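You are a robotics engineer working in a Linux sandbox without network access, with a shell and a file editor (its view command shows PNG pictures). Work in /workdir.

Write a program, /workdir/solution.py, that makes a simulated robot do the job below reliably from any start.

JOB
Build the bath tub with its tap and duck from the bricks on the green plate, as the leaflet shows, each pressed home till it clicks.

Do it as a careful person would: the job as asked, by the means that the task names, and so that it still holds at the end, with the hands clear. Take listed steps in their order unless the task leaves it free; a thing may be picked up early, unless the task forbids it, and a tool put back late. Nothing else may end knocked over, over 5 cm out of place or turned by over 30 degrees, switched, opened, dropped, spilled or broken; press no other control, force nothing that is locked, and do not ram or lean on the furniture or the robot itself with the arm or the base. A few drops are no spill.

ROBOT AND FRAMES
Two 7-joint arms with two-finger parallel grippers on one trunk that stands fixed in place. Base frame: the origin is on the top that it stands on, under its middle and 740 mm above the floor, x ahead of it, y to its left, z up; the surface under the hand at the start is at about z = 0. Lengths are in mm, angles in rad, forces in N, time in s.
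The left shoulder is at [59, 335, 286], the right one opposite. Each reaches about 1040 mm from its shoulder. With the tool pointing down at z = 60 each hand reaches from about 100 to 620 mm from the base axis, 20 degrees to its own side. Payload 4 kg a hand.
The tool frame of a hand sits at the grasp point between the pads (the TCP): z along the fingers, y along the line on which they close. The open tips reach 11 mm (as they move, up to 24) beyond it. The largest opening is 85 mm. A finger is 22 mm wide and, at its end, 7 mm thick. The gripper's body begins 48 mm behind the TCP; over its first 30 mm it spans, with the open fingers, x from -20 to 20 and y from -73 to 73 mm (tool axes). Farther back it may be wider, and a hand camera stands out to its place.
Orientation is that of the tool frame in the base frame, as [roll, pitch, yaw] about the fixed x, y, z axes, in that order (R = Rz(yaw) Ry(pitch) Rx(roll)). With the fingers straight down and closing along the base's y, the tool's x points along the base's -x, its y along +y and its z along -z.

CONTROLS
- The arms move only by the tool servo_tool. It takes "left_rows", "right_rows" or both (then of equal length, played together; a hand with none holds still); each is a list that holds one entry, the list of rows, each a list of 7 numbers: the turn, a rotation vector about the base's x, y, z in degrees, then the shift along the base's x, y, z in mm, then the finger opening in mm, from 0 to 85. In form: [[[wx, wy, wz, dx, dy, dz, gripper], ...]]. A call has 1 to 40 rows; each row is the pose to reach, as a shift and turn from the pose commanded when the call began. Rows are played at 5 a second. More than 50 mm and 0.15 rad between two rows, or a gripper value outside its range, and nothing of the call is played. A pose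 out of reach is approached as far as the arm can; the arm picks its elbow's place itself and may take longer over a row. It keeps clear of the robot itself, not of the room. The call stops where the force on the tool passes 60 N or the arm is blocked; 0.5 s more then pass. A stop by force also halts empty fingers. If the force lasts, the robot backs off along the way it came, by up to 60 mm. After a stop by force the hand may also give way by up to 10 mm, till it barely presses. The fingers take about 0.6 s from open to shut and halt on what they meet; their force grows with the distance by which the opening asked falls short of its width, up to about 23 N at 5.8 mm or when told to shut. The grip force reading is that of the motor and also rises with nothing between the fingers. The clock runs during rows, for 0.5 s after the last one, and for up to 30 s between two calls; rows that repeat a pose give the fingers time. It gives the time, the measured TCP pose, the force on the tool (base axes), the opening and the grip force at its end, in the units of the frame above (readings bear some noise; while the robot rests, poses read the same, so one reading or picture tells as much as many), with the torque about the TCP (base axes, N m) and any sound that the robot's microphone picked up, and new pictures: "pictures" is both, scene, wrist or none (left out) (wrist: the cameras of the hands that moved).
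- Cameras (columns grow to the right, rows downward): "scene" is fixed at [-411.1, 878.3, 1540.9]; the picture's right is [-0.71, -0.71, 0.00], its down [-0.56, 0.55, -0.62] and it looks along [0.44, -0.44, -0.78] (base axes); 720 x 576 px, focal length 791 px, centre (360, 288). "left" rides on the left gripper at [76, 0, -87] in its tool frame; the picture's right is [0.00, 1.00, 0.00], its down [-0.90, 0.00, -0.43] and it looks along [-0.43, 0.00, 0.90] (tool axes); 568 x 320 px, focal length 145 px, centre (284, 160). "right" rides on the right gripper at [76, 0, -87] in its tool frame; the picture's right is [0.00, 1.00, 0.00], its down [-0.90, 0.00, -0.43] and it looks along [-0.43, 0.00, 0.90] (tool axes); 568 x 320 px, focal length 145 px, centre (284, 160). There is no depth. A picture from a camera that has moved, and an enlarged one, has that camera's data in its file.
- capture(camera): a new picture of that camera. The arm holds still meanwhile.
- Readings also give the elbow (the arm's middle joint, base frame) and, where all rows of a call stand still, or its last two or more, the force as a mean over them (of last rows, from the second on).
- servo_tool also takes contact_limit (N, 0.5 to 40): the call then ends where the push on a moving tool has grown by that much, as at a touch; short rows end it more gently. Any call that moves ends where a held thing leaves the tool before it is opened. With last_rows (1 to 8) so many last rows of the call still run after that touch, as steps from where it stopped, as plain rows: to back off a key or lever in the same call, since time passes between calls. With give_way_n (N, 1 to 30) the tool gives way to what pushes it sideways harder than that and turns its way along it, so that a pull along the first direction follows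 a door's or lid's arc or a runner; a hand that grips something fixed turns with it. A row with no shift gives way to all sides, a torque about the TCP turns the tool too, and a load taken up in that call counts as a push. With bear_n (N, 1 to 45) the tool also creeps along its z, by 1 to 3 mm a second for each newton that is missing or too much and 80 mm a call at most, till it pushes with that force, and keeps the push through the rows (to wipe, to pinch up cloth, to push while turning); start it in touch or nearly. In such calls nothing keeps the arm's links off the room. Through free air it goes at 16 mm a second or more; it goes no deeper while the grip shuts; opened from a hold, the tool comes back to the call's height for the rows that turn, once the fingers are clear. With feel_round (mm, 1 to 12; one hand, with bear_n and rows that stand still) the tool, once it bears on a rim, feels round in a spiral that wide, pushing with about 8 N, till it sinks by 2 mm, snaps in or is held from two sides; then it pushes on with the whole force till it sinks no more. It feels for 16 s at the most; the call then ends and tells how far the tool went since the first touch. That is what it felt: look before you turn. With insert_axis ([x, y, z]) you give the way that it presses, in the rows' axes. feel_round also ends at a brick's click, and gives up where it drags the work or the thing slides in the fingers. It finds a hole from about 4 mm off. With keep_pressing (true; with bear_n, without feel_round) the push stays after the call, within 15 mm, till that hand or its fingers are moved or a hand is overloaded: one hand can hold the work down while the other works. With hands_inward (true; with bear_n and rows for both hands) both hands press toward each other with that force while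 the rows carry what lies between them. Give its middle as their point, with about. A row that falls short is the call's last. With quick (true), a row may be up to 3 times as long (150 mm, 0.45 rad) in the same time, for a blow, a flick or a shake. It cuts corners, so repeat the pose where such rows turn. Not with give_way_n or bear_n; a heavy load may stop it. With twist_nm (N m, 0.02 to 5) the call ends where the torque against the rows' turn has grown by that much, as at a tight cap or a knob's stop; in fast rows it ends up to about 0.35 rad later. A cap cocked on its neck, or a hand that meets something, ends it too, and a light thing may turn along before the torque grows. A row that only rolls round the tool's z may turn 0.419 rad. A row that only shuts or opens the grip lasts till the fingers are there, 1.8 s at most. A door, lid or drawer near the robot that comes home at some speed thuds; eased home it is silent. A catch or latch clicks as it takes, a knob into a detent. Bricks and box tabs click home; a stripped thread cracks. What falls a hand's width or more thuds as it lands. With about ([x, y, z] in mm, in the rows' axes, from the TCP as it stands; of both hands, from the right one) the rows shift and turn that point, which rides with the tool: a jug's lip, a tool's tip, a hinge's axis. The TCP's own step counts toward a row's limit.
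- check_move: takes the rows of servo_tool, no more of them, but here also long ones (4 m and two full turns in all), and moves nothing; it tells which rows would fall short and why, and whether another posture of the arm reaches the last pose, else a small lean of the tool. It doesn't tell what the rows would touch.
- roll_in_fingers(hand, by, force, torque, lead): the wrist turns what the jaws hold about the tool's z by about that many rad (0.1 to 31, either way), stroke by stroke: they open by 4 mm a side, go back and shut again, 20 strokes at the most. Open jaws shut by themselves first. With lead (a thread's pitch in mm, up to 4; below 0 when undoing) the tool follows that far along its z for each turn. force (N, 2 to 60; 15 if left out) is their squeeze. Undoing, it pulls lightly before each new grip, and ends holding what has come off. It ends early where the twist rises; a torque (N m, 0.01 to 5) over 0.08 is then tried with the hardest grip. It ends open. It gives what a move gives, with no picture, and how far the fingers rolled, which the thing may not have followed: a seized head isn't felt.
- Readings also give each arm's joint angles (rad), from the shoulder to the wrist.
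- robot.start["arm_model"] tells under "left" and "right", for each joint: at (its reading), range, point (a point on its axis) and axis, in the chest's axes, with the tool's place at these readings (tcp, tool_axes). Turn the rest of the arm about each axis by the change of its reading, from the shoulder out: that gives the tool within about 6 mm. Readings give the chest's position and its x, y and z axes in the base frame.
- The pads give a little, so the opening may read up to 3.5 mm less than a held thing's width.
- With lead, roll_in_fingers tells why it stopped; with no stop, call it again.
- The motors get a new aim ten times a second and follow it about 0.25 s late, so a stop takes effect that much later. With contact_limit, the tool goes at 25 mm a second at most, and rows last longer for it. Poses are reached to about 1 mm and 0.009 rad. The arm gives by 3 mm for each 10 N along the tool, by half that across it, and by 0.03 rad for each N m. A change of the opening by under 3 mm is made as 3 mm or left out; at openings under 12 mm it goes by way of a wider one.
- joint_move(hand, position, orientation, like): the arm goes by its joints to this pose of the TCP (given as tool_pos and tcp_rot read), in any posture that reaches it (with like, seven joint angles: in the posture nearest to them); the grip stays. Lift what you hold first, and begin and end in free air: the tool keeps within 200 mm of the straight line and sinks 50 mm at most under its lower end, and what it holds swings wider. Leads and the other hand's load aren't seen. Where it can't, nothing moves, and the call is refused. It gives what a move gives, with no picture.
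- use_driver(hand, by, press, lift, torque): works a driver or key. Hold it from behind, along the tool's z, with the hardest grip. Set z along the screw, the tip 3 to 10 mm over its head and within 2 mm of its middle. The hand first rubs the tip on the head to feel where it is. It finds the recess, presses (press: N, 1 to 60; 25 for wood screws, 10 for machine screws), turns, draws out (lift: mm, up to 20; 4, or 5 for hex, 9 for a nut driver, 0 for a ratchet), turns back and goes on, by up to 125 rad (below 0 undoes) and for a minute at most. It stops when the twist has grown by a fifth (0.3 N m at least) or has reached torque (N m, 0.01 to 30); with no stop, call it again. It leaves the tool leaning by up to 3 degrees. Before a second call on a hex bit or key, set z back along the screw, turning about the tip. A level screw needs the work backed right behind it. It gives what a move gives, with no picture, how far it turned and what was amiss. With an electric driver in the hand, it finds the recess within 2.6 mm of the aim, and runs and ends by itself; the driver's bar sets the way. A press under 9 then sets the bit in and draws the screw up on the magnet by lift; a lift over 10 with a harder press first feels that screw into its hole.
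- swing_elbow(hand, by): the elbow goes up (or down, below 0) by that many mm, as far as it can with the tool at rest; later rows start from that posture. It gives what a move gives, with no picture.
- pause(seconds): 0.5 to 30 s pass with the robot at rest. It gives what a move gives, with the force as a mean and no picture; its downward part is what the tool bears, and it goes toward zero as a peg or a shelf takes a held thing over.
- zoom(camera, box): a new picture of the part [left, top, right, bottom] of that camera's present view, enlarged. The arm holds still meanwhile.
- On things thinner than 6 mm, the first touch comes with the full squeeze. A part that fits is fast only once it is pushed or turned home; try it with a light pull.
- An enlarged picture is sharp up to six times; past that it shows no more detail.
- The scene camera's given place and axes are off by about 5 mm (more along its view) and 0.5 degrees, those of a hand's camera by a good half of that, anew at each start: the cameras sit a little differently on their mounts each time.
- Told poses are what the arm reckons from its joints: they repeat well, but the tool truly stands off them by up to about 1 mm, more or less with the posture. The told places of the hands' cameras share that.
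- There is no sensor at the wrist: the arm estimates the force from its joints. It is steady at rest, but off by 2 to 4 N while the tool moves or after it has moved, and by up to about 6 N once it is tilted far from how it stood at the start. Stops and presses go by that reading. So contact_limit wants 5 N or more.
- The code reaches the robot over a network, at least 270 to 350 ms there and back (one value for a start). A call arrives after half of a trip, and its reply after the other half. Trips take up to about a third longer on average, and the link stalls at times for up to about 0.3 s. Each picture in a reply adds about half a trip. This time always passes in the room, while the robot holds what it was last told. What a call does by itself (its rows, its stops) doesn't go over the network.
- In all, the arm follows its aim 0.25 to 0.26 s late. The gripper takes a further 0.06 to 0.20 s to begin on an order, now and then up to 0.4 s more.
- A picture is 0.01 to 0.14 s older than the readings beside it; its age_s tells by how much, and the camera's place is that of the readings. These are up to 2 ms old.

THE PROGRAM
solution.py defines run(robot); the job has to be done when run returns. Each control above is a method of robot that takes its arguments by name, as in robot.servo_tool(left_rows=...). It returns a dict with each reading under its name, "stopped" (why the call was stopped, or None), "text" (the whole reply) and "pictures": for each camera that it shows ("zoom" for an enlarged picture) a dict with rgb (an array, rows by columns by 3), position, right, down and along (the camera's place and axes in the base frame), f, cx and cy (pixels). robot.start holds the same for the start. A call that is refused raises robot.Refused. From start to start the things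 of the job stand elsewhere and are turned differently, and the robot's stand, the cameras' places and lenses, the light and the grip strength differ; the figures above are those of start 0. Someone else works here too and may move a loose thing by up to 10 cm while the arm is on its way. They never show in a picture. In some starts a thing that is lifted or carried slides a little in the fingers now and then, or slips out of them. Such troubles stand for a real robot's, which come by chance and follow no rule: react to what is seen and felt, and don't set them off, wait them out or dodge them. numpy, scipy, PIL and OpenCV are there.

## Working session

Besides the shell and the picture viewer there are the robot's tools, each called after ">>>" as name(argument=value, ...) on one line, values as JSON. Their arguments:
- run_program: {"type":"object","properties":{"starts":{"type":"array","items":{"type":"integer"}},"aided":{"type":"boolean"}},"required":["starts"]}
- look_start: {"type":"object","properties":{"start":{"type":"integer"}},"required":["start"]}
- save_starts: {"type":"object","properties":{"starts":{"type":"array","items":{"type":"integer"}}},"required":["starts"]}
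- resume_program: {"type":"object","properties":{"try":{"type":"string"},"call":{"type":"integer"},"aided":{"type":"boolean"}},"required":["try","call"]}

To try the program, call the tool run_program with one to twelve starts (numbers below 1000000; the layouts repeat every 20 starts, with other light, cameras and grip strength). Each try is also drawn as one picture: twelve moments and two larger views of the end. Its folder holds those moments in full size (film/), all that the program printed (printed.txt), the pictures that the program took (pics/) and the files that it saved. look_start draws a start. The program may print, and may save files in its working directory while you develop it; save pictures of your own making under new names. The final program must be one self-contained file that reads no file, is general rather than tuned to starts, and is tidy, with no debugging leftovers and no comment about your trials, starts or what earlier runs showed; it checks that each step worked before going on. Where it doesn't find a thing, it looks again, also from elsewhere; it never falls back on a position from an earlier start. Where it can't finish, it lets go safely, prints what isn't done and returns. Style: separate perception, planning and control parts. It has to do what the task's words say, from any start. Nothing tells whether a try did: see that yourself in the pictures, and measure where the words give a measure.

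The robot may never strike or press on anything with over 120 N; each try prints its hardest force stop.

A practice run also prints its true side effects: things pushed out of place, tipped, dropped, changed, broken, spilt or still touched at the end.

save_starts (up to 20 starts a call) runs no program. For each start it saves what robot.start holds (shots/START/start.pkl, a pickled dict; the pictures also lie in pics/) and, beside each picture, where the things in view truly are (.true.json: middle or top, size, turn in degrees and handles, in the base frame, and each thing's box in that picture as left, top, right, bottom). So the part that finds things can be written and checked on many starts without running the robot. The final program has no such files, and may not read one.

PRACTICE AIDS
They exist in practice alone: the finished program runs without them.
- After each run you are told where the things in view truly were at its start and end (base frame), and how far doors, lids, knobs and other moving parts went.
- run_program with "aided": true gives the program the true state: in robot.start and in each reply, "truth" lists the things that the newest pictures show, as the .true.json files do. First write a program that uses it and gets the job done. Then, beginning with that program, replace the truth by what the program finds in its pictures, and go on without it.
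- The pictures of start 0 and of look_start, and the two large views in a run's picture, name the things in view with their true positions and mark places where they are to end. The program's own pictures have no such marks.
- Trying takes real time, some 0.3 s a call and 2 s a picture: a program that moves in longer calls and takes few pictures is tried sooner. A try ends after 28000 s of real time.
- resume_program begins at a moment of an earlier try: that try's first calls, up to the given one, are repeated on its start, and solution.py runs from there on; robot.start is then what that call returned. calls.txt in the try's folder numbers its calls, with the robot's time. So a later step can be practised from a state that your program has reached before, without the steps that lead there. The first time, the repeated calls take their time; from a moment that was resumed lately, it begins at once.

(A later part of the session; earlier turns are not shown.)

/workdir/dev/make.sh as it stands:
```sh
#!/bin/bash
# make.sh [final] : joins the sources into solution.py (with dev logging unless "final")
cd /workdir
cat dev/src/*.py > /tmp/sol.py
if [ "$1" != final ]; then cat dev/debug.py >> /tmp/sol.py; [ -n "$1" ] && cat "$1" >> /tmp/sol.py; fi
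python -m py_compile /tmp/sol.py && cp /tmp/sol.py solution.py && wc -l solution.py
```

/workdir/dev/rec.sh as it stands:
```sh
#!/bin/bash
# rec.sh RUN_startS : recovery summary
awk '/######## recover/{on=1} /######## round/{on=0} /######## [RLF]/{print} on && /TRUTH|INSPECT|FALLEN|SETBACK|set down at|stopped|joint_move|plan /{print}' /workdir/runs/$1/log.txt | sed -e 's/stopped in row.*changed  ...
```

```bash
cd /workdir; dev/rec.sh 022_start112 190 | head -75; grep DROP runs/022_start114/log.txt
```

```text
[125 229s p58] TRUTH [('white 2xtwo', [404.0, 199.0, 22.0], 90), ('grey round', [290.0, 229.0, 18.0], 180)]
[160 275s p86]   . joint_move right [299.0, -400.3, 300.2] yaw-51.5 t0.1 [-0.3, -0.1, -0.0, 2.0, -0.0, 1.3, -0.6] 
[190 302s p114] INSPECT [288. 230.] for ['white 2x2', 'grey round']
[197 339s p118]   FALLEN grey round [290.1 229.2  20.7] up [-0.01 -0.01 -1.  ] 0.57 room True
[197 339s p118] INSPECT [416. 188.] for ['white 2x2']
[204 367s p122]   FALLEN white 2x2 [406.  198.1  22.3] up [-0.  1.  0.] 0.66 room True
[204 367s p122] plan right white 2x2 at [415.5, 199.8, 22.3] yaw-79.7 t89.8 s0.66 FALLEN w32 direct=False open46 tool [400.2, 197.0, 38.7] yaw10.2 t20.0
[210 398s p122] set down at [410.0, 200.0, 6.0] yaw-79.6 t0.0
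[215 414s p122]   . r 11r [0.7, -0.2, -19.8] -> [398.4, 197.3, 35.8] yaw-169.6 t40.0 F[-0.4  0.7  0.3] o31.7 g20.9 TOUCH
[217 417s p122] plan left grey round at [290.0, 229.2, 30.3] yaw-158.3 t0.8 s0.57 FALLEN w32 direct=False open46 tool [297.7, 236.8, 33.5] yaw43.7 t40.0
[226 449s p122] set down at False
[226 449s p122] set down at [350.0, 160.0, 6.0] yaw43.8 t0.0
[229 457s p122]   . l 11r [0.4, -0.3, -19.9] -> [350.2, 160.2, 43.8] yaw43.7 t0.1 F[0.6 1.4 0.5] o31.7 g20.9 TOUCH
[295 532s p178] INSPECT [362. 166.] for ['grey round']
[302 568s p182]   FALLEN grey round [359.2 164.2  20.3] up [ 0.    0.01 -1.  ] 0.61 room True
[302 568s p182] plan left grey round at [359.1, 164.3, 29.8] yaw33.1 t0.6 s0.61 FALLEN w32 direct=False open46 tool [367.3, 169.6, 31.8] yaw32.6 t40.0
[309 602s p182] set down at False
[309 602s p182] set down at [350.0, 160.0, 6.0] yaw32.3 t0.0
[313 611s p182]   . l 11r [0.2, 0.7, -19.5] -> [350.7, 160.1, 40.9] yaw32.2 t0.4 F[-0.2 -0.2  0.4] o31.7 g20.8 TOUCH
[379 684s p238] INSPECT [358. 160.] for ['grey round']
[386 720s p242]   FALLEN grey round [357.8 158.   19.6] up [ 0.02 -0.   -1.  ] 0.64 room True
[386 720s p242] plan left grey round at [357.7, 158.1, 29.2] yaw-47.4 t1.2 s0.64 FALLEN w32 direct=False open46 tool [367.2, 167.0, 35.0] yaw41.5 t40.0
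[392 743s p242] set down at False
[392 743s p242] set down at [350.0, 160.0, 6.0] yaw41.8 t0.0
[396 753s p242]   . l 11r [0.3, -0.6, -19.9] -> [350.3, 160.0, 44.2] yaw42.0 t0.3 F[-0.3 -0.5  1.8] o31.7 g20.5 TOUCH
[462 826s p298] INSPECT [360. 168.] for ['grey round']
[469 860s p302]   FALLEN grey round [357.9 166.8  19.6] up [-0.03  0.   -1.  ] 0.62 room True
[469 860s p302] plan left grey round at [357.7, 167.0, 29.1] yaw132.2 t1.5 s0.62 FALLEN w32 direct=False open46 tool [367.2, 175.8, 35.0] yaw41.0 t40.0
[475 885s p302] set down at False
[475 885s p302] set down at [350.0, 160.0, 6.0] yaw41.1 t0.0
[479 894s p302]   . l 12r [0.1, 0.0, -20.4] -> [349.7, 159.2, 44.3] yaw40.8 t0.2 F[-0.4  0.1  1.6] o31.7 g21.0 TOUCH
[531 966s p344]   . joint_move right [329.1, -190.1, 289.8] yaw34.3 t0.2 [0.1, 0.0, -0.4, 1.9, 0.0, 1.2, 0.1] 
[546 970s p358] INSPECT [362. 168.] for ['grey round']
[548 1000s p358]   . joint_move left [250.3, 560.0, 330.1] yaw48.6 t0.3 [-0.8, -0.0, 0.1, 1.8, 0.0, 1.4, 0.0] 
[554 1012s p362]   FALLEN grey round [357.3 166.7  20. ] up [ 0.01  0.01 -1.  ] 0.57 room True
[554 1012s p362] plan left grey round at [357.2, 166.7, 29.6] yaw41.0 t0.6 s0.57 FALLEN w32 direct=False open46 tool [363.4, 179.3, 36.6] yaw63.1 t40.0
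[561 1046s p362] set down at [150.0, -260.0, 0.0] yaw-146.8 t0.0
[567 1066s p362]   . l 12r [-0.4, -0.1, -20.0] -> [169.1, -248.3, 27.0] yaw-147.7 t69.8 F[ 0.9 -0.4  0.5] o31.7 g20.4 TOUCH
[571 1080s p362] SETBACK in _call : the left arm refused a call: it found no way there; nothing moved
[588 1101s p376] SETBACK in _call : the left arm refused a call: it found no way there; nothing moved
[603 1119s p390] SETBACK in _call : the left arm refused a call: it found no way there; nothing moved
[620 1150s p404] SETBACK in _call : the left arm refused a call: it found no way there; nothing moved
[634 1150s p418] INSPECT [ 148. -252.] for ['grey round']
[638 1198s p418]   . joint_move left [249.3, 559.7, 330.3] yaw48.4 t0.2 [-0.6, -0.0, 0.3, 1.8, 0.0, 1.4, 0.0] 
[638 1198s p418] SETBACK in inspect : the left arm did not get to its goal
[638 1198s p418] ######## FAILED
[668 1280s p420] TRUTH [('pink round', [450.0, 157.0, 22.0], 90), ('white 2xfour bric', [181.0, -241.0, 12.0], 180), ('grey round', [148.0, -263.0, 16.0], 90)]
[732 1348s p476] INSPECT [456. 146.] for ['pink round', 'white 2x4', 'grey round']
[739 1383s p480]   FALLEN pink round [450.6 158.2  21.1] up [-0.09  1.    0.01] 0.65 room True
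[739 1383s p480] INSPECT [ 190. -256.] for ['white 2x4', 'grey round']
[747 1421s p484]   FALLEN white 2x4 [ 181.1 -242.6   14.5] up [-0.01 -0.   -1.  ] 0.66 room True
[747 1421s p484]   FALLEN grey round [ 150.2 -262.6   16.2] up [0.98 0.21 0.02] 0.58 room True
[747 1421s p484] INSPECT [354.  39.] for ['grey round']
[755 1457s p488] INSPECT [294.  61.] for ['grey round']
[761 1479s p492] INSPECT [414.  17.] for ['grey round']
[768 1505s p496] INSPECT [512. 404.] for ['grey round']
[776 1534s p500] INSPECT [292. 352.] for ['grey round']
[782 1557s p504] INSPECT [232. 402.] for ['grey round']
[788 1574s p508] INSPECT [ 488. -304.] for ['grey round']
[795 1594s p512] INSPECT [106. 306.] for ['grey round']
[795 1594s p512] INSPECT [ 230. -378.] for ['grey round']
[801 1610s p516] plan left pink round at [454.4, 167.0, 21.1] yaw-23.6 t89.6 s0.65 FALLEN w32 direct=False open46 tool [449.5, 152.2, 37.3] yaw64.6 t20.6
[807 1640s p516] set down at [450.0, 140.0, 6.0] yaw-175.6 t0.0
[811 1653s p516]   . l 12r [0.3, 0.3, -20.3] -> [448.9, 152.0, 35.6] yaw94.3 t39.9 F[ 1.5 -0.6  0.8] o31.7 g21.2 TOUCH
[813 1656s p516] plan right white 2x4 at [181.0, -242.6, 24.1] yaw148.6 t0.6 s0.66 FALLEN w32 direct=False open46 tool [191.8, -249.1, 29.4] yaw-31.6 t40.0
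[820 1678s p516] set down at [310.0, 160.0, 6.0] yaw148.5 t0.0
[825 1696s p516]   . r 11r [0.3, -0.3, -19.9] -> [327.3, 149.4, 47.0] yaw149.2 t70.3 F[ 1.9 -1.2  2.4] o31.7 g21.1 TOUCH
[892 1781s p572] INSPECT [ 146. -260.] for ['grey round']
[903 1830s p576]   FALLEN grey round [ 148.9 -271.2   14.5] up [0.97 0.25 0.01] 0.50 room True
[903 1830s p576] plan left grey round at [157.1, -266.2, 14.3] yaw-55.5 t89.2 s0.50 FALLEN w32 direct=False open46 tool [161.0, -269.6, 33.2] yaw-140.5 t33.1
[910 1855s p576] set down at [150.0, -220.0, 0.0] yaw-170.8 t0.0
[915 1869s p576]   . l 12r [0.5, -0.6, -20.2] -> [172.7, -216.3, 26.5] yaw-170.8 t69.4 F[0.  2.1 0.8] o31.7 g20.7 TOUCH
[951 1906s p604] ######## RECOVERED 2
[967 1965s p606] TRUTH [('yellow 2xthree br', [217.0, -64.0, 15.0], 169)]
[1031 2039s p662] INSPECT [198. -64.] for ['yellow 2x3']
[163 305s p64] DROP grey round brick -0.35 15 [170.0, -180.0, 0.0] yaw4.3 t0.0
[435 912s p242] DROP yellow 2x2 brick 0.3 2 [270.0, 120.0, 6.0] yaw164.2 t0.0
```

```bash
cd /workdir; rm -rf dev/src_v4pre; cp -r dev/src dev/src_v4
dev/make.sh
```

```text
2215 solution.py
```

>>> run_program(starts=[400,401,402,403,404,405,406,407,408,409,410,411])

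```text
start 400: the program ran to its end; ended at 804 s after 464 calls; force stops 0; side effects: none; picture: runs/023_start400/film.png
truly, at the start (base frame, mm): green base plate middle [343.0, 77.0, 11.0], turned 111.0 degrees; pink round brick middle [352.0, 457.0, 12.0], turned -102.0 degrees; pink round brick middle [281.0, -112.0, 18.0], turned 137.0 degrees; white two-by-eight brick middle [415.0, -252.0, 18.0], turned 127.0 degrees; white two-by-four brick middle [319.0, 245.0, 18.0], turned 92.0 degrees; white two-by-two brick middle [429.0, 218.0, 18.0], turned 70.0 degrees; white two-by-four brick middle [318.0, -328.0, 18.0], turned -5.0 degrees; light blue two-by-four building plate middle [318.0, -186.0, 11.0], turned 91.0 degrees; light blue two-by-four building plate middle [484.0, 364.0, 11.0], turned -73.0 degrees; grey round brick middle [186.0, 173.0, 12.0], turned 88.0 degrees; grey round brick middle [262.0, -246.0, 18.0], turned 30.0 degrees; grey two-by-three building plate middle [236.0, 314.0, 11.0], turned 92.0 degrees; yellow two-by-three brick middle [409.0, 322.0, 18.0], turned 128.0 degrees; orange two-by-three building plate middle [202.0, -199.0, 8.0], turned 112.0 degrees; yellow two-by-two brick middle [185.0, 239.0, 12.0], turned 12.0 degrees; play board middle [360.0, 0.0, 3.0], turned -90.0 degrees
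truly, at the end (base frame, mm): green base plate middle [336.0, 79.0, 11.0], turned 113.0 degrees; pink round brick middle [316.0, 123.0, 24.0], turned -157.0 degrees; pink round brick middle [355.0, 35.0, 24.0], turned 113.0 degrees; white two-by-eight brick middle [336.0, 79.0, 43.0], turned -67.0 degrees; white two-by-four brick middle [355.0, 35.0, 63.0], turned 113.0 degrees; white two-by-two brick middle [335.0, 79.0, 63.0], turned 113.0 degrees; white two-by-four brick middle [316.0, 123.0, 63.0], turned 113.0 degrees; light blue two-by-four building plate middle [342.0, 64.0, 75.0], turned 113.0 degrees; light blue two-by-four building plate middle [316.0, 123.0, 75.0], turned 113.0 degrees; grey round brick middle [361.0, 20.0, 82.0], turned 113.0 degrees; grey round brick middle [361.0, 20.0, 101.0], turned 23.0 degrees; grey two-by-three building plate middle [358.0, 27.0, 114.0], turned 113.0 degrees; yellow two-by-three brick middle [319.0, 115.0, 88.0], turned 113.0 degrees; orange two-by-three building plate middle [326.0, 101.0, 101.0], turned 113.0 degrees; yellow two-by-two brick middle [323.0, 108.0, 114.0], turned 24.0 degrees
The bath tub is built.

start 401: the program ran to its end; ended at 1229 s after 708 calls; force stops 0; side effects: none; picture: runs/023_start401/film.png
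truly, at the start (base frame, mm): green base plate middle [409.0, 97.0, 11.0], turned 169.0 degrees; pink round brick middle [293.0, 528.0, 12.0], turned 93.0 degrees; pink round brick middle [183.0, -185.0, 12.0], turned 1.0 degrees; white two-by-eight brick middle [439.0, -136.0, 18.0], turned 3.0 degrees; white two-by-four brick middle [338.0, 251.0, 18.0], turned 38.0 degrees; white two-by-two brick middle [309.0, 327.0, 18.0], turned -9.0 degrees; white two-by-four brick middle [328.0, -274.0, 16.0], turned -31.0 degrees; light blue two-by-four building plate middle [321.0, -42.0, 11.0], turned 88.0 degrees; light blue two-by-four building plate middle [475.0, 465.0, 11.0], turned -116.0 degrees; grey round brick middle [218.0, 348.0, 16.0], turned -176.0 degrees; grey round brick middle [229.0, -237.0, 18.0], turned 98.0 degrees; grey two-by-three building plate middle [172.0, 437.0, 5.0], turned -11.0 degrees; yellow two-by-three brick middle [372.0, 480.0, 15.0], turned -71.0 degrees; orange two-by-three building plate middle [239.0, -127.0, 11.0], turned -10.0 degrees; yellow two-by-two brick middle [258.0, 136.0, 18.0], turned -99.0 degrees; brick tub leaflet middle [630.0, 431.0, 133.0], turned -89.0 degrees
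truly, at the end (base frame, mm): green base plate middle [402.0, 99.0, 11.0], turned 170.0 degrees; pink round brick middle [450.0, 91.0, 24.0], turned -10.0 degrees; pink round brick middle [355.0, 107.0, 24.0], turned -100.0 degrees; white two-by-eight brick middle [402.0, 99.0, 43.0], turned -10.0 degrees; white two-by-four brick middle [355.0, 107.0, 63.0], turned -10.0 degrees; white two-by-two brick middle [402.0, 99.0, 63.0], turned -10.0 degrees; white two-by-four brick middle [450.0, 91.0, 63.0], turned -10.0 degrees; light blue two-by-four building plate middle [386.0, 102.0, 75.0], turned 170.0 degrees; light blue two-by-four building plate middle [450.0, 91.0, 75.0], turned -10.0 degrees; grey round brick middle [339.0, 110.0, 101.0], turned -99.0 degrees; grey round brick middle [339.0, 110.0, 82.0], turned 81.0 degrees; grey two-by-three building plate middle [347.0, 108.0, 114.0], turned -9.0 degrees; yellow two-by-three brick middle [442.0, 92.0, 88.0], turned 170.0 degrees; orange two-by-three building plate middle [426.0, 95.0, 101.0], turned -10.0 degrees; yellow two-by-two brick middle [434.0, 94.0, 114.0], turned 170.0 degrees
The bath tub is built.

start 402: the program ran to its end; ended at 836 s after 492 calls; force stops 0; side effects: none; picture: runs/023_start402/film.png
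truly, at the start (base frame, mm): green base plate middle [402.0, 40.0, 11.0], turned 163.0 degrees; pink round brick middle [411.0, 426.0, 12.0], turned 24.0 degrees; pink round brick middle [327.0, -159.0, 18.0], turned 141.0 degrees; white two-by-eight brick middle [406.0, -195.0, 18.0], turned 112.0 degrees; white two-by-four brick middle [433.0, 185.0, 18.0], turned 101.0 degrees; white two-by-two brick middle [344.0, 165.0, 18.0], turned 122.0 degrees; white two-by-four brick middle [334.0, -426.0, 12.0], turned -8.0 degrees; light blue two-by-four building plate middle [460.0, 308.0, 11.0], turned 92.0 degrees; grey round brick middle [119.0, 190.0, 12.0], turned -105.0 degrees; grey round brick middle [231.0, -308.0, 16.0], turned 88.0 degrees; grey two-by-three building plate middle [169.0, 277.0, 5.0], turned 41.0 degrees; yellow two-by-three brick middle [316.0, 417.0, 12.0], turned -136.0 degrees; orange two-by-three building plate middle [276.0, -240.0, 11.0], turned -97.0 degrees; yellow two-by-two brick middle [242.0, 123.0, 18.0], turned -97.0 degrees; brick tub leaflet middle [628.0, 316.0, 133.0], turned -90.0 degrees; purple t-shirt middle [626.0, -272.0, 31.0], its own corners (two of the hem, then the upper outer ends) [[594.0, -283.0, 9.0], [620.0, -290.0, 1.0], [684.0, -358.0, 1.0], [599.0, -172.0, 2.0]], the middle of its top edge [670.0, -255.0, 2.0], 21% lying open
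truly, at the end (base frame, mm): green base plate middle [397.0, 40.0, 11.0], turned 163.0 degrees; pink round brick middle [351.0, 54.0, 24.0], turned -17.0 degrees; pink round brick middle [442.0, 26.0, 24.0], turned 163.0 degrees; white two-by-eight brick middle [397.0, 40.0, 43.0], turned 163.0 degrees; white two-by-four brick middle [351.0, 54.0, 63.0], turned 163.0 degrees; white two-by-two brick middle [397.0, 40.0, 63.0], turned 163.0 degrees; white two-by-four brick middle [443.0, 26.0, 63.0], turned -17.0 degrees; light blue two-by-four building plate middle [381.0, 44.0, 76.0], turned 163.0 degrees; light blue two-by-four building plate middle [443.0, 26.0, 75.0], turned 163.0 degrees; grey round brick middle [335.0, 58.0, 82.0], turned -107.0 degrees; grey round brick middle [335.0, 58.0, 101.0], turned 73.0 degrees; grey two-by-three building plate middle [343.0, 56.0, 114.0], turned -17.0 degrees; yellow two-by-three brick middle [435.0, 28.0, 88.0], turned 163.0 degrees; orange two-by-three building plate middle [420.0, 33.0, 101.0], turned -17.0 degrees; yellow two-by-two brick middle [427.0, 30.0, 114.0], turned -107.0 degrees
The bath tub is built.

start 403: the program ran to its end; ended at 855 s after 489 calls; force stops 0; side effects: none; picture: runs/023_start403/film.png
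truly, at the start (base frame, mm): green base plate middle [323.0, 24.0, 11.0], turned -91.0 degrees; pink round brick middle [352.0, 414.0, 12.0], turned -123.0 degrees; pink round brick middle [272.0, -157.0, 18.0], turned 97.0 degrees; white two-by-eight brick middle [428.0, -248.0, 18.0], turned -129.0 degrees; white two-by-four brick middle [317.0, 234.0, 18.0], turned 92.0 degrees; white two-by-two brick middle [344.0, 151.0, 18.0], turned -84.0 degrees; white two-by-four brick middle [336.0, -357.0, 18.0], turned 75.0 degrees; light blue two-by-four building plate middle [184.0, -170.0, 5.0], turned 96.0 degrees; light blue two-by-four building plate middle [450.0, 309.0, 11.0], turned 91.0 degrees; grey round brick middle [236.0, 94.0, 18.0], turned 138.0 degrees; grey round brick middle [328.0, -257.0, 18.0], turned -168.0 degrees; grey two-by-three building plate middle [203.0, 270.0, 9.0], turned -46.0 degrees; yellow two-by-three brick middle [303.0, 335.0, 18.0], turned 62.0 degrees; orange two-by-three building plate middle [214.0, -250.0, 9.0], turned -80.0 degrees; yellow two-by-two brick middle [185.0, 174.0, 12.0], turned -152.0 degrees; brick tub leaflet middle [620.0, 301.0, 133.0], turned -93.0 degrees
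truly, at the end (base frame, mm): green base plate middle [364.0, -49.0, 11.0], turned -90.0 degrees; pink round brick middle [364.0, -97.0, 24.0], turned -180.0 degrees; white two-by-eight brick middle [364.0, -49.0, 43.0], turned -90.0 degrees; white two-by-four brick middle [364.0, -1.0, 63.0], turned 90.0 degrees; white two-by-four brick middle [364.0, -97.0, 63.0], turned 90.0 degrees; light blue two-by-four building plate middle [364.0, -97.0, 75.0], turned 90.0 degrees; light blue two-by-four building plate middle [364.0, -33.0, 75.0], turned -90.0 degrees; grey round brick middle [364.0, 15.0, 101.0], turned -180.0 degrees; grey round brick middle [364.0, 15.0, 82.0], turned -180.0 degrees; grey two-by-three building plate middle [364.0, 8.0, 114.0], turned -90.0 degrees; yellow two-by-three brick middle [364.0, -89.0, 88.0], turned 90.0 degrees; orange two-by-three building plate middle [364.0, -73.0, 101.0], turned -90.0 degrees; yellow two-by-two brick middle [364.0, -81.0, 114.0], turned 180.0 degrees
The bath tub is built.

start 404: the program ran to its end; ended at 866 s after 472 calls; force stops 0; side effects: none; picture: runs/023_start404/film.png
truly, at the start (base frame, mm): green base plate middle [339.0, 52.0, 11.0], turned -41.0 degrees; pink round brick middle [280.0, 424.0, 12.0], turned 75.0 degrees; pink round brick middle [216.0, -176.0, 15.0], turned -167.0 degrees; white two-by-eight brick middle [460.0, -234.0, 18.0], turned -93.0 degrees; white two-by-four brick middle [326.0, 205.0, 18.0], turned 173.0 degrees; white two-by-two brick middle [416.0, 234.0, 18.0], turned 44.0 degrees; white two-by-four brick middle [217.0, -408.0, 12.0], turned 143.0 degrees; light blue two-by-four building plate middle [358.0, -144.0,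 11.0], turned -173.0 degrees; light blue two-by-four building plate middle [488.0, 316.0, 11.0], turned -95.0 degrees; grey round brick middle [257.0, 242.0, 18.0], turned 92.0 degrees; grey round brick middle [331.0, -397.0, 12.0], turned -124.0 degrees; grey two-by-three building plate middle [179.0, 330.0, 5.0], turned 4.0 degrees; yellow two-by-three brick middle [278.0, 332.0, 18.0], turned -6.0 degrees; orange two-by-three building plate middle [259.0, -284.0, 11.0], turned 4.0 degrees; yellow two-by-two brick middle [186.0, 107.0, 12.0], turned 89.0 degrees; purple t-shirt middle [626.0, -272.0, 31.0], its own corners (two of the hem, then the upper outer ends) [[594.0, -283.0, 9.0], [620.0, -290.0, 1.0], [684.0, -358.0, 1.0], [599.0, -172.0, 2.0]], the middle of its top edge [670.0, -255.0, 2.0], 21% lying open
truly, at the end (base frame, mm): green base plate middle [335.0, 48.0, 11.0], turned -41.0 degrees; pink round brick middle [298.0, 80.0, 24.0], turned 139.0 degrees; pink round brick middle [371.0, 17.0, 24.0], turned -130.0 degrees; white two-by-eight brick middle [335.0, 48.0, 43.0], turned -40.0 degrees; white two-by-four brick middle [371.0, 17.0, 63.0], turned 139.0 degrees; white two-by-two brick middle [335.0, 48.0, 63.0], turned -41.0 degrees; white two-by-four brick middle [298.0, 80.0, 63.0], turned 140.0 degrees; light blue two-by-four building plate middle [347.0, 38.0, 75.0], turned 139.0 degrees; light blue two-by-four building plate middle [298.0, 80.0, 75.0], turned -40.0 degrees; grey round brick middle [383.0, 7.0, 82.0], turned -40.0 degrees; grey round brick middle [383.0, 7.0, 101.0], turned -130.0 degrees; grey two-by-three building plate middle [377.0, 12.0, 114.0], turned -40.0 degrees; yellow two-by-three brick middle [304.0,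 74.0, 88.0], turned 140.0 degrees; orange two-by-three building plate middle [316.0, 64.0, 101.0], turned -41.0 degrees; yellow two-by-two brick middle [310.0, 69.0, 114.0], turned 49.0 degrees
The bath tub is built.

start 405: the program ran to its end; ended at 830 s after 480 calls; force stops 0; side effects: none; picture: runs/023_start405/film.png
truly, at the start (base frame, mm): green base plate middle [372.0, 132.0, 11.0], turned -165.0 degrees; pink round brick middle [319.0, 552.0, 12.0], turned -82.0 degrees; pink round brick middle [201.0, -25.0, 12.0], turned -103.0 degrees; white two-by-eight brick middle [418.0, -116.0, 18.0], turned -156.0 degrees; white two-by-four brick middle [439.0, 335.0, 18.0], turned 85.0 degrees; white two-by-two brick middle [385.0, 259.0, 18.0], turned 2.0 degrees; white two-by-four brick middle [273.0, -329.0, 12.0], turned -135.0 degrees; light blue two-by-four building plate middle [189.0, -85.0, 5.0], turned -16.0 degrees; light blue two-by-four building plate middle [449.0, 424.0, 11.0], turned -161.0 degrees; grey round brick middle [272.0, 265.0, 18.0], turned -89.0 degrees; grey round brick middle [264.0, -204.0, 18.0], turned 79.0 degrees; grey two-by-three building plate middle [172.0, 424.0, 5.0], turned 8.0 degrees; yellow two-by-three brick middle [364.0, 408.0, 18.0], turned -153.0 degrees; orange two-by-three building plate middle [269.0, -156.0, 11.0], turned 2.0 degrees; yellow two-by-two brick middle [185.0, 260.0, 12.0], turned -70.0 degrees; brick tub leaflet middle [618.0, 433.0, 133.0], turned -90.0 degrees
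truly, at the end (base frame, mm): green base plate middle [369.0, 134.0, 11.0], turned -165.0 degrees; pink round brick middle [322.0, 122.0, 24.0], turned -165.0 degrees; pink round brick middle [415.0, 147.0, 24.0], turned 15.0 degrees; white two-by-eight brick middle [369.0, 134.0, 43.0], turned -165.0 degrees; white two-by-four brick middle [323.0, 122.0, 63.0], turned 15.0 degrees; white two-by-two brick middle [369.0, 134.0, 63.0], turned 15.0 degrees; white two-by-four brick middle [415.0, 147.0, 63.0], turned 15.0 degrees; light blue two-by-four building plate middle [353.0, 130.0, 75.0], turned 15.0 degrees; light blue two-by-four building plate middle [415.0, 147.0, 75.0], turned -165.0 degrees; grey round brick middle [307.0, 118.0, 101.0], turned 15.0 degrees; grey round brick middle [307.0, 117.0, 82.0], turned -165.0 degrees; grey two-by-three building plate middle [315.0, 120.0, 114.0], turned 15.0 degrees; yellow two-by-three brick middle [408.0, 145.0, 88.0], turned -165.0 degrees; orange two-by-three building plate middle [392.0, 141.0, 101.0], turned 15.0 degrees; yellow two-by-two brick middle [400.0, 143.0, 114.0], turned -75.0 degrees
The bath tub is built.

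start 406: the program ran to its end; ended at 739 s after 431 calls; force stops 0; side effects: none; picture: runs/023_start406/film.png
truly, at the start (base frame, mm): green base plate middle [406.0, -16.0, 11.0], turned -32.0 degrees; pink round brick middle [292.0, 303.0, 18.0], turned 4.0 degrees; pink round brick middle [198.0, -131.0, 12.0], turned -171.0 degrees; white two-by-eight brick middle [430.0, -278.0, 18.0], turned 165.0 degrees; white two-by-four brick middle [373.0, 161.0, 18.0], turned -107.0 degrees; white two-by-two brick middle [437.0, 199.0, 18.0], turned 74.0 degrees; white two-by-four brick middle [319.0, -280.0, 18.0], turned 87.0 degrees; light blue two-by-four building plate middle [318.0, -186.0, 11.0], turned 91.0 degrees; light blue two-by-four building plate middle [450.0, 309.0, 11.0], turned 91.0 degrees; grey round brick middle [241.0, 137.0, 18.0], turned 134.0 degrees; grey round brick middle [303.0, -367.0, 15.0], turned -21.0 degrees; grey two-by-three building plate middle [158.0, 315.0, 5.0], turned 136.0 degrees; yellow two-by-three brick middle [370.0, 380.0, 15.0], turned -122.0 degrees; orange two-by-three building plate middle [220.0, -285.0, 10.0], turned 33.0 degrees; yellow two-by-two brick middle [200.0, 36.0, 12.0], turned 11.0 degrees; brick tub leaflet middle [622.0, 324.0, 133.0], turned -91.0 degrees
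truly, at the end (base frame, mm): green base plate middle [402.0, -18.0, 11.0], turned -32.0 degrees; pink round brick middle [443.0, -43.0, 24.0], turned 58.0 degrees; pink round brick middle [361.0, 7.0, 24.0], turned 148.0 degrees; white two-by-eight brick middle [402.0, -18.0, 43.0], turned 148.0 degrees; white two-by-four brick middle [361.0, 8.0, 63.0], turned 148.0 degrees; white two-by-two brick middle [402.0, -18.0, 63.0], turned 58.0 degrees; white two-by-four brick middle [443.0, -43.0, 63.0], turned 148.0 degrees; light blue two-by-four building plate middle [388.0, -9.0, 75.0], turned 148.0 degrees; light blue two-by-four building plate middle [443.0, -43.0, 75.0], turned 148.0 degrees; grey round brick middle [348.0, 16.0, 101.0], turned 148.0 degrees; grey round brick middle [348.0, 16.0, 82.0], turned -32.0 degrees; grey two-by-three building plate middle [355.0, 12.0, 114.0], turned 148.0 degrees; yellow two-by-three brick middle [436.0, -39.0, 88.0], turned 148.0 degrees; orange two-by-three building plate middle [422.0, -31.0, 101.0], turned -32.0 degrees; yellow two-by-two brick middle [429.0, -35.0, 114.0], turned 58.0 degrees
The bath tub is built.

start 407: the program ran to its end; ended at 930 s after 520 calls; force stops 0; side effects: none; picture: runs/023_start407/film.png
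truly, at the start (base frame, mm): green base plate middle [396.0, 74.0, 11.0], turned 60.0 degrees; pink round brick middle [361.0, 337.0, 18.0], turned -95.0 degrees; pink round brick middle [195.0, -101.0, 12.0], turned -125.0 degrees; white two-by-eight brick middle [429.0, -207.0, 18.0], turned 61.0 degrees; white two-by-four brick middle [319.0, 245.0, 18.0], turned 92.0 degrees; white two-by-two brick middle [378.0, 218.0, 18.0], turned 156.0 degrees; white two-by-four brick middle [330.0, -348.0, 18.0], turned -180.0 degrees; light blue two-by-four building plate middle [184.0, -314.0, 5.0], turned -107.0 degrees; light blue two-by-four building plate middle [477.0, 338.0, 11.0], turned 9.0 degrees; grey round brick middle [215.0, 102.0, 15.0], turned -7.0 degrees; grey round brick middle [320.0, -280.0, 18.0], turned 23.0 degrees; grey two-by-three building plate middle [170.0, 330.0, 5.0], turned 51.0 degrees; yellow two-by-three brick middle [413.0, 434.0, 12.0], turned -116.0 degrees; orange two-by-three building plate middle [351.0, -418.0, 5.0], turned -78.0 degrees; yellow two-by-two brick middle [212.0, 161.0, 15.0], turned -81.0 degrees; purple t-shirt middle [626.0, -272.0, 31.0], its own corners (two of the hem, then the upper outer ends) [[594.0, -283.0, 9.0], [620.0, -290.0, 1.0], [684.0, -358.0, 1.0], [599.0, -172.0, 2.0]], the middle of its top edge [670.0, -255.0, 2.0], 21% lying open
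truly, at the end (base frame, mm): green base plate middle [392.0, 77.0, 11.0], turned 59.0 degrees; pink round brick middle [416.0, 118.0, 24.0], turned -30.0 degrees; pink round brick middle [368.0, 35.0, 24.0], turned -120.0 degrees; white two-by-eight brick middle [392.0, 77.0, 43.0], turned 60.0 degrees; white two-by-four brick middle [368.0, 35.0, 63.0], turned 60.0 degrees; white two-by-two brick middle [392.0, 77.0, 63.0], turned 149.0 degrees; white two-by-four brick middle [416.0, 118.0, 63.0], turned 60.0 degrees; light blue two-by-four building plate middle [384.0, 63.0, 75.0], turned -121.0 degrees; light blue two-by-four building plate middle [416.0, 118.0, 75.0], turned 59.0 degrees; grey round brick middle [359.0, 22.0, 82.0], turned -30.0 degrees; grey round brick middle [359.0, 22.0, 101.0], turned -30.0 degrees; grey two-by-three building plate middle [363.0, 29.0, 114.0], turned 60.0 degrees; yellow two-by-three brick middle [412.0, 111.0, 88.0], turned 60.0 degrees; orange two-by-three building plate middle [404.0, 97.0, 101.0], turned -120.0 degrees; yellow two-by-two brick middle [408.0, 104.0, 114.0], turned -31.0 degrees
The bath tub is built.

start 408: the program ran to its end; ended at 757 s after 438 calls; force stops 0; side effects: none; picture: runs/023_start408/film.png
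truly, at the start (base frame, mm): green base plate middle [367.0, -10.0, 11.0], turned 136.0 degrees; pink round brick middle [299.0, 447.0, 12.0], turned -177.0 degrees; pink round brick middle [252.0, -184.0, 18.0], turned -10.0 degrees; white two-by-eight brick middle [388.0, -313.0, 18.0], turned 85.0 degrees; white two-by-four brick middle [372.0, 250.0, 18.0], turned -179.0 degrees; white two-by-two brick middle [369.0, 149.0, 18.0], turned 30.0 degrees; white two-by-four brick middle [246.0, -245.0, 18.0], turned 26.0 degrees; light blue two-by-four building plate middle [318.0, -186.0, 11.0], turned 91.0 degrees; light blue two-by-four building plate middle [450.0, 309.0, 11.0], turned 91.0 degrees; grey round brick middle [203.0, -59.0, 12.0], turned -123.0 degrees; grey round brick middle [297.0, -361.0, 16.0], turned -147.0 degrees; grey two-by-three building plate middle [161.0, 288.0, 5.0], turned 38.0 degrees; yellow two-by-three brick middle [405.0, 422.0, 12.0], turned -9.0 degrees; orange two-by-three building plate middle [211.0, -364.0, 9.0], turned 178.0 degrees; yellow two-by-two brick middle [212.0, 123.0, 15.0], turned 120.0 degrees; purple t-shirt middle [626.0, -272.0, 31.0], its own corners (two of the hem, then the upper outer ends) [[594.0, -283.0, 9.0], [620.0, -290.0, 1.0], [684.0, -358.0, 1.0], [599.0, -172.0, 2.0]], the middle of its top edge [670.0, -255.0, 2.0], 21% lying open
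truly, at the end (base frame, mm): green base plate middle [364.0, -8.0, 11.0], turned 137.0 degrees; pink round brick middle [399.0, -40.0, 24.0], turned -133.0 degrees; pink round brick middle [329.0, 25.0, 24.0], turned 47.0 degrees; white two-by-eight brick middle [364.0, -8.0, 43.0], turned 137.0 degrees; white two-by-four brick middle [329.0, 25.0, 63.0], turned 137.0 degrees; white two-by-two brick middle [364.0, -8.0, 63.0], turned 47.0 degrees; white two-by-four brick middle [399.0, -41.0, 63.0], turned 137.0 degrees; light blue two-by-four building plate middle [352.0, 3.0, 75.0], turned 137.0 degrees; light blue two-by-four building plate middle [399.0, -41.0, 75.0], turned 137.0 degrees; grey round brick middle [317.0, 36.0, 82.0], turned -133.0 degrees; grey round brick middle [317.0, 36.0, 101.0], turned -43.0 degrees; grey two-by-three building plate middle [323.0, 31.0, 114.0], turned 137.0 degrees; yellow two-by-three brick middle [393.0, -35.0, 88.0], turned -43.0 degrees; orange two-by-three building plate middle [381.0, -24.0, 101.0], turned 137.0 degrees; yellow two-by-two brick middle [387.0, -30.0, 114.0], turned 137.0 degrees
The bath tub is built.

start 409: the program ran to its end; ended at 1093 s after 584 calls; force stops 0; side effects: none; picture: runs/023_start409/film.png
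truly, at the start (base frame, mm): green base plate middle [244.0, 30.0, 11.0], turned -27.0 degrees; pink round brick middle [379.0, 500.0, 12.0], turned -136.0 degrees; pink round brick middle [199.0, -131.0, 18.0], turned 24.0 degrees; white two-by-eight brick middle [403.0, -151.0, 18.0], turned 106.0 degrees; white two-by-four brick middle [367.0, 220.0, 18.0], turned -71.0 degrees; white two-by-two brick middle [305.0, 274.0, 18.0], turned -132.0 degrees; white two-by-four brick middle [293.0, -282.0, 18.0], turned 159.0 degrees; light blue two-by-four building plate middle [301.0, -109.0, 11.0], turned -146.0 degrees; light blue two-by-four building plate middle [430.0, 368.0, 11.0], turned -114.0 degrees; grey round brick middle [200.0, 273.0, 18.0], turned 5.0 degrees; grey round brick middle [157.0, -243.0, 12.0], turned 104.0 degrees; grey two-by-three building plate middle [160.0, 376.0, 9.0], turned 111.0 degrees; yellow two-by-three brick middle [274.0, 441.0, 12.0], turned 101.0 degrees; orange two-by-three building plate middle [165.0, -348.0, 5.0], turned -146.0 degrees; yellow two-by-two brick middle [164.0, 178.0, 16.0], turned -31.0 degrees; brick tub leaflet middle [576.0, 409.0, 133.0], turned -90.0 degrees
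truly, at the end (base frame, mm): green base plate middle [243.0, 29.0, 11.0], turned -27.0 degrees; pink round brick middle [286.0, 7.0, 24.0], turned 153.0 degrees; pink round brick middle [200.0, 50.0, 24.0], turned 63.0 degrees; white two-by-eight brick middle [243.0, 29.0, 43.0], turned 153.0 degrees; white two-by-four brick middle [201.0, 50.0, 63.0], turned -27.0 degrees; white two-by-two brick middle [243.0, 29.0, 63.0], turned 153.0 degrees; white two-by-four brick middle [286.0, 7.0, 63.0], turned 153.0 degrees; light blue two-by-four building plate middle [258.0, 21.0, 75.0], turned 153.0 degrees; light blue two-by-four building plate middle [201.0, 50.0, 75.0], turned 153.0 degrees; grey round brick middle [300.0, 0.0, 82.0], turned -27.0 degrees; grey round brick middle [301.0, 0.0, 101.0], turned 63.0 degrees; grey two-by-three building plate middle [293.0, 3.0, 114.0], turned 153.0 degrees; yellow two-by-three brick middle [208.0, 47.0, 88.0], turned 153.0 degrees; orange two-by-three building plate middle [222.0, 40.0, 101.0], turned 153.0 degrees; yellow two-by-two brick middle [215.0, 43.0, 114.0], turned -27.0 degrees; brick tub leaflet middle [576.0, 409.0, 133.0], turned -90.0 degrees
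The bath tub is built.

start 410: the program ran to its end; ended at 883 s after 474 calls; force stops 0; side effects: none; picture: runs/023_start410/film.png
truly, at the start (base frame, mm): green base plate middle [376.0, 6.0, 11.0], turned 10.0 degrees; pink round brick middle [351.0, 390.0, 12.0], turned 76.0 degrees; pink round brick middle [249.0, -136.0, 18.0], turned 166.0 degrees; white two-by-eight brick middle [472.0, -209.0, 18.0], turned -86.0 degrees; white two-by-four brick middle [376.0, 155.0, 18.0], turned 99.0 degrees; white two-by-two brick middle [302.0, 157.0, 18.0], turned -74.0 degrees; white two-by-four brick middle [348.0, -350.0, 18.0], turned -121.0 degrees; light blue two-by-four building plate middle [257.0, -190.0, 11.0], turned -168.0 degrees; light blue two-by-four building plate middle [469.0, 319.0, 11.0], turned -102.0 degrees; grey round brick middle [206.0, 36.0, 12.0], turned 78.0 degrees; grey round brick middle [237.0, -421.0, 12.0], turned 1.0 degrees; grey two-by-three building plate middle [160.0, 348.0, 5.0], turned 80.0 degrees; yellow two-by-three brick middle [382.0, 316.0, 18.0], turned 91.0 degrees; orange two-by-three building plate middle [257.0, -256.0, 11.0], turned 138.0 degrees; yellow two-by-two brick middle [251.0, 138.0, 18.0], turned 1.0 degrees; purple t-shirt middle [626.0, -272.0, 31.0], its own corners (two of the hem, then the upper outer ends) [[594.0, -283.0, 9.0], [620.0, -290.0, 1.0], [684.0, -358.0, 1.0], [599.0, -172.0, 2.0]], the middle of its top edge [670.0, -255.0, 2.0], 21% lying open
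truly, at the end (base frame, mm): green base plate middle [372.0, 0.0, 11.0], turned 11.0 degrees; pink round brick middle [419.0, 10.0, 24.0], turned 101.0 degrees; pink round brick middle [325.0, -9.0, 24.0], turned 101.0 degrees; white two-by-eight brick middle [372.0, 0.0, 43.0], turned -169.0 degrees; white two-by-four brick middle [325.0, -9.0, 63.0], turned 11.0 degrees; white two-by-two brick middle [372.0, 1.0, 63.0], turned -79.0 degrees; white two-by-four brick middle [419.0, 10.0, 63.0], turned 11.0 degrees; light blue two-by-four building plate middle [356.0, -3.0, 76.0], turned -169.0 degrees; light blue two-by-four building plate middle [419.0, 10.0, 75.0], turned -169.0 degrees; grey round brick middle [309.0, -12.0, 82.0], turned 101.0 degrees; grey round brick middle [309.0, -12.0, 101.0], turned -79.0 degrees; grey two-by-three building plate middle [317.0, -10.0, 114.0], turned 11.0 degrees; yellow two-by-three brick middle [411.0, 8.0, 88.0], turned 11.0 degrees; orange two-by-three building plate middle [395.0, 5.0, 101.0], turned -169.0 degrees; yellow two-by-two brick middle [403.0, 7.0, 114.0], turned 11.0 degrees
The bath tub is built.

start 411: the program ran to its end; ended at 764 s after 449 calls; force stops 0; side effects: none; picture: runs/023_start411/film.png
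truly, at the start (base frame, mm): green base plate middle [332.0, 2.0, 11.0], turned 31.0 degrees; pink round brick middle [322.0, 339.0, 18.0], turned 14.0 degrees; pink round brick middle [181.0, -128.0, 12.0], turned 77.0 degrees; white two-by-eight brick middle [397.0, -197.0, 18.0], turned 86.0 degrees; white two-by-four brick middle [340.0, 177.0, 18.0], turned -75.0 degrees; white two-by-two brick middle [400.0, 154.0, 18.0], turned 89.0 degrees; white two-by-four brick middle [252.0, -218.0, 18.0], turned -105.0 degrees; light blue two-by-four building plate middle [292.0, -128.0, 11.0], turned 1.0 degrees; light blue two-by-four building plate middle [459.0, 333.0, 11.0], turned 121.0 degrees; grey round brick middle [186.0, -38.0, 12.0], turned -66.0 degrees; grey round brick middle [312.0, -264.0, 18.0], turned -88.0 degrees; grey two-by-three building plate middle [242.0, 299.0, 11.0], turned -129.0 degrees; yellow two-by-three brick middle [403.0, 405.0, 12.0], turned 11.0 degrees; orange two-by-three building plate middle [358.0, -356.0, 11.0], turned 7.0 degrees; yellow two-by-two brick middle [211.0, 135.0, 15.0], turned -68.0 degrees; purple t-shirt middle [626.0, -272.0, 31.0], its own corners (two of the hem, then the upper outer ends) [[594.0, -283.0, 9.0], [620.0, -290.0, 1.0], [684.0, -358.0, 1.0], [599.0, -172.0, 2.0]], the middle of its top edge [670.0, -255.0, 2.0], 21% lying open
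truly, at the end (base frame, mm): green base plate middle [327.0, 3.0, 11.0], turned 30.0 degrees; pink round brick middle [285.0, -21.0, 24.0], turned -60.0 degrees; pink round brick middle [368.0, 27.0, 24.0], turned 30.0 degrees; white two-by-eight brick middle [327.0, 3.0, 43.0], turned -150.0 degrees; white two-by-four brick middle [285.0, -21.0, 63.0], turned -150.0 degrees; white two-by-two brick middle [327.0, 3.0, 63.0], turned 120.0 degrees; white two-by-four brick middle [368.0, 27.0, 63.0], turned 30.0 degrees; light blue two-by-four building plate middle [285.0, -20.0, 75.0], turned 30.0 degrees; light blue two-by-four building plate middle [341.0, 11.0, 75.0], turned -150.0 degrees; grey round brick middle [382.0, 35.0, 82.0], turned -60.0 degrees; grey round brick middle [382.0, 35.0, 101.0], turned -150.0 degrees; grey two-by-three building plate middle [375.0, 31.0, 114.0], turned -150.0 degrees; yellow two-by-three brick middle [292.0, -16.0, 88.0], turned 30.0 degrees; orange two-by-three building plate middle [306.0, -8.0, 101.0], turned 30.0 degrees; yellow two-by-two brick middle [299.0, -12.0, 114.0], turned -60.0 degrees
The bath tub is built.
```

```bash
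cd /workdir; python dev/sum.py 023 | cut -c1-700
```

```text
023_start400  m0.53 m0.33 V 0:LLssssP!18 1:LLD 1:LLssP!11 2:R <122: the white 2x8 brick is not where it was> V 2:RRssP!16 3:RRsssP!14 4:RRssP!10 5:LLssP!16 6:LLssP!19 7:RRD 7:RRssP!20 8:RRssP!12 9:LLssP!18 10:RRsssP!13 11:LLssP!17 12:LLD 12:LLssssP!19 13:RRssP!16 END real 1152 cpu 42 t804
023_start401  m0.44 m0.45 V(grey 2x3 plate) V 0:LL <79: the pink round brick slipped out of the fingers> V(grey 2x3 plate) V 0:LLssP!13 1:LLD 1:LL <156: the pink round brick slipped out of the fingers> V(grey 2x3 plate) V 1:LLssP!14 2:LLsssPsF!24 3:RRsssP!16 4:R <281: the white 2x2 brick is not where it was> V(grey 2x3 plate) V 4:RRssP!14 5:LLssP!21 6:LLsssPsF!27 7:LLD 7:RR <423: the light blue 2x4 plate slipped out of the fingers> V(grey 2x3 plate) V 7:RRssPsF!27 8:LLsssP!14 9:LLD 9:RRssP!10 10:LLD 10:RRsssP!14 11:LLssPssssP!20 12:LLssPsF!22 13:RRsssP!11 END real 1933 cpu 120 t1229
023_start402  m0.28 m0.31 V 0:LLssP!14 1:LLssP!13 2:LLssP!19 3:LLssP!18 4:LLsssPsssssP!12 5:RRD 5:LLssssP!18 6:LLssP!19 7:LLssP!21 8:RRsssP!15 9:LLD 9:LLssssP!13 10:LLD 10:RRsssP!15 11:LLD 11:RRssPsF!19 12:LLssP!24 13:RRssP!15 END real 1276 cpu 40 t836
023_start403  m30.09 <23: the sights of the right camera do not agree> m0.40 m0.27 V 0:LLsssP!10 1:LLD 1:LLssP!9 2:LLssP!16 3:RRssP!18 4:RRssP!21 5:RRD 5:RRssP!26 6:LLssP!16 7:LLssP!20 8:LLssP!17 9:RRssP!19 10:R <345: the grey 2x3 plate is not where it was> V 10:RRssP!11 11:RRssPssssP!20 12:LLD 12:LLssP!8 13:RRssP!12 END real 1285 cpu 46 t855
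023_start404  m0.39 m0.37 V 0:LLsssP!13 1:LLD 1:RRssP!10 2:RRsssP!23 3:RRssP!22 4:LLsssP!22 5:RRD 5:LLssP!23 6:LLssP!20 7:RRD 7:RRssP!18 8:RRsssP!18 9:RRD 9:LLsssP!18 10:RRssP!10 11:RRssP!20 12:LLssP!15sF!15 13:RRssP!10 END real 1265 cpu 38 t866
023_start405  m0.32 m0.37 V 0:LLsssP!14 1:LLssP!18 2:LLssP!20 3:LLssP!21 4:LLsssP!13 5:LLssP!16 6:LLssP!20 7:LLssP!25 8:LLssP!24 9:RRsssP!13 10:LLD 10:RRssP!20 11:LLD 11:RRssPsF!18 12:LLssP!10 13:RRssPssssPssssPsF!18 END real 1197 cpu 38 t830
023_start406  m0.48 m0.30 V 0:LLssP!13 1:RRssP!10 2:RRssP!22 3:RRssP!23 4:RRssP!9 5:LLssP!23 6:LLssPssssP!23 7:LLsssPsF!30 8:RRssP!16 9:RRssP!16 10:RRD 10:RRssP!15 11:LLssP!15 12:LLssP!16 13:RRssssP!21 END real 1153 cpu 36 t739
023_start407  m0.49 m0.46 V 0:LLssP!10 1:LLD 1:RRssP!12 2:RRssP!23 3:RRssP!16 4:RRssPssssPssssPssssP!24 5:RRD 5:LLssP!18 6:LLD 6:LLssP!20 7:RRD 7:RRssP!22 8:RRssP!19 9:LLssP!16 10:LLD 10:RRssP!19 11:LLssP!18 12:RRD 12:LLssP!12 13:RRssP!12 END real 1348 cpu 40 t930
023_start408  m0.30 m0.18 V 0:LLssP!10 1:LLD 1:RRssP!10 2:RRsssP!18 3:LLsssP!16 4:LLssssP!8 5:LLsssP!16 6:LLssP!18 7:LLssP!16 8:LLssP!11 9:RRssP!16 10:RRD 10:RRsssP!12 11:LLssP!12 12:RRD 12:LLssP!9 13:RRssP!21 END real 1055 cpu 35 t757
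023_start409  m4.16 <23: the sights of the right camera do not agree> m4.07 <45: the sights of the right camera do not agree> m4.16 <68: the sights of the right camera do not agree> m4.07 <90: the sights of the right camera do not agree> m0.47 m0.62 V 0:LLssP!10 1:LLssD 1:LLssP!15 2:LLssP!20 3:LLssP!17 4:RRsssP!22 5:RRssP!18 6:LLssP!20 7:LLD 7:RRssP!24 8:RR <376: the fingers did not get hold of the grey round brick> V 8:RRsssP!10 9:LLssP!12 10:LLD 10:RRssP!12 11:LLD 11:RRssP!17 12:LLD 12:LLssP!13 13:RRssP!22 END real 1511 cpu 52 t1093
023_start410  m0.21 m0.38 V 0:LLssP!12 1:LLD 1:RRssP!11 2:RRssP!22 3:RRssP!16 4:RRsssP!10 5:RRD 5:LLssPssssP!15 6:LLssP!19 7:LLssP!26 8:RRssP!23 9:RRD 9:LLssP!18 10:RRD 10:RRssP!12 11:LLD 11:RRsssP!24 12:LLssP!16 13:RRsssP!17 END real 1255 cpu 38 t882
023_start411  m0.40 m0.34 V 0:LLssP!11 1:LLD 1:LLsssP!11 2:LLssP!24 3:LLsssP!19 4:LLssP!11 5:? <186: no white 2x4 brick is to be had> V 5:RRssP!16 6:LLssP!19 7:LLsssP!22 8:LLssP!15 9:LLsssP!17 10:RRssP!11 11:LLssP!15 12:RRD 12:LLssP!18 13:RRssPsF!13 END real 1141 cpu 45 t763
```

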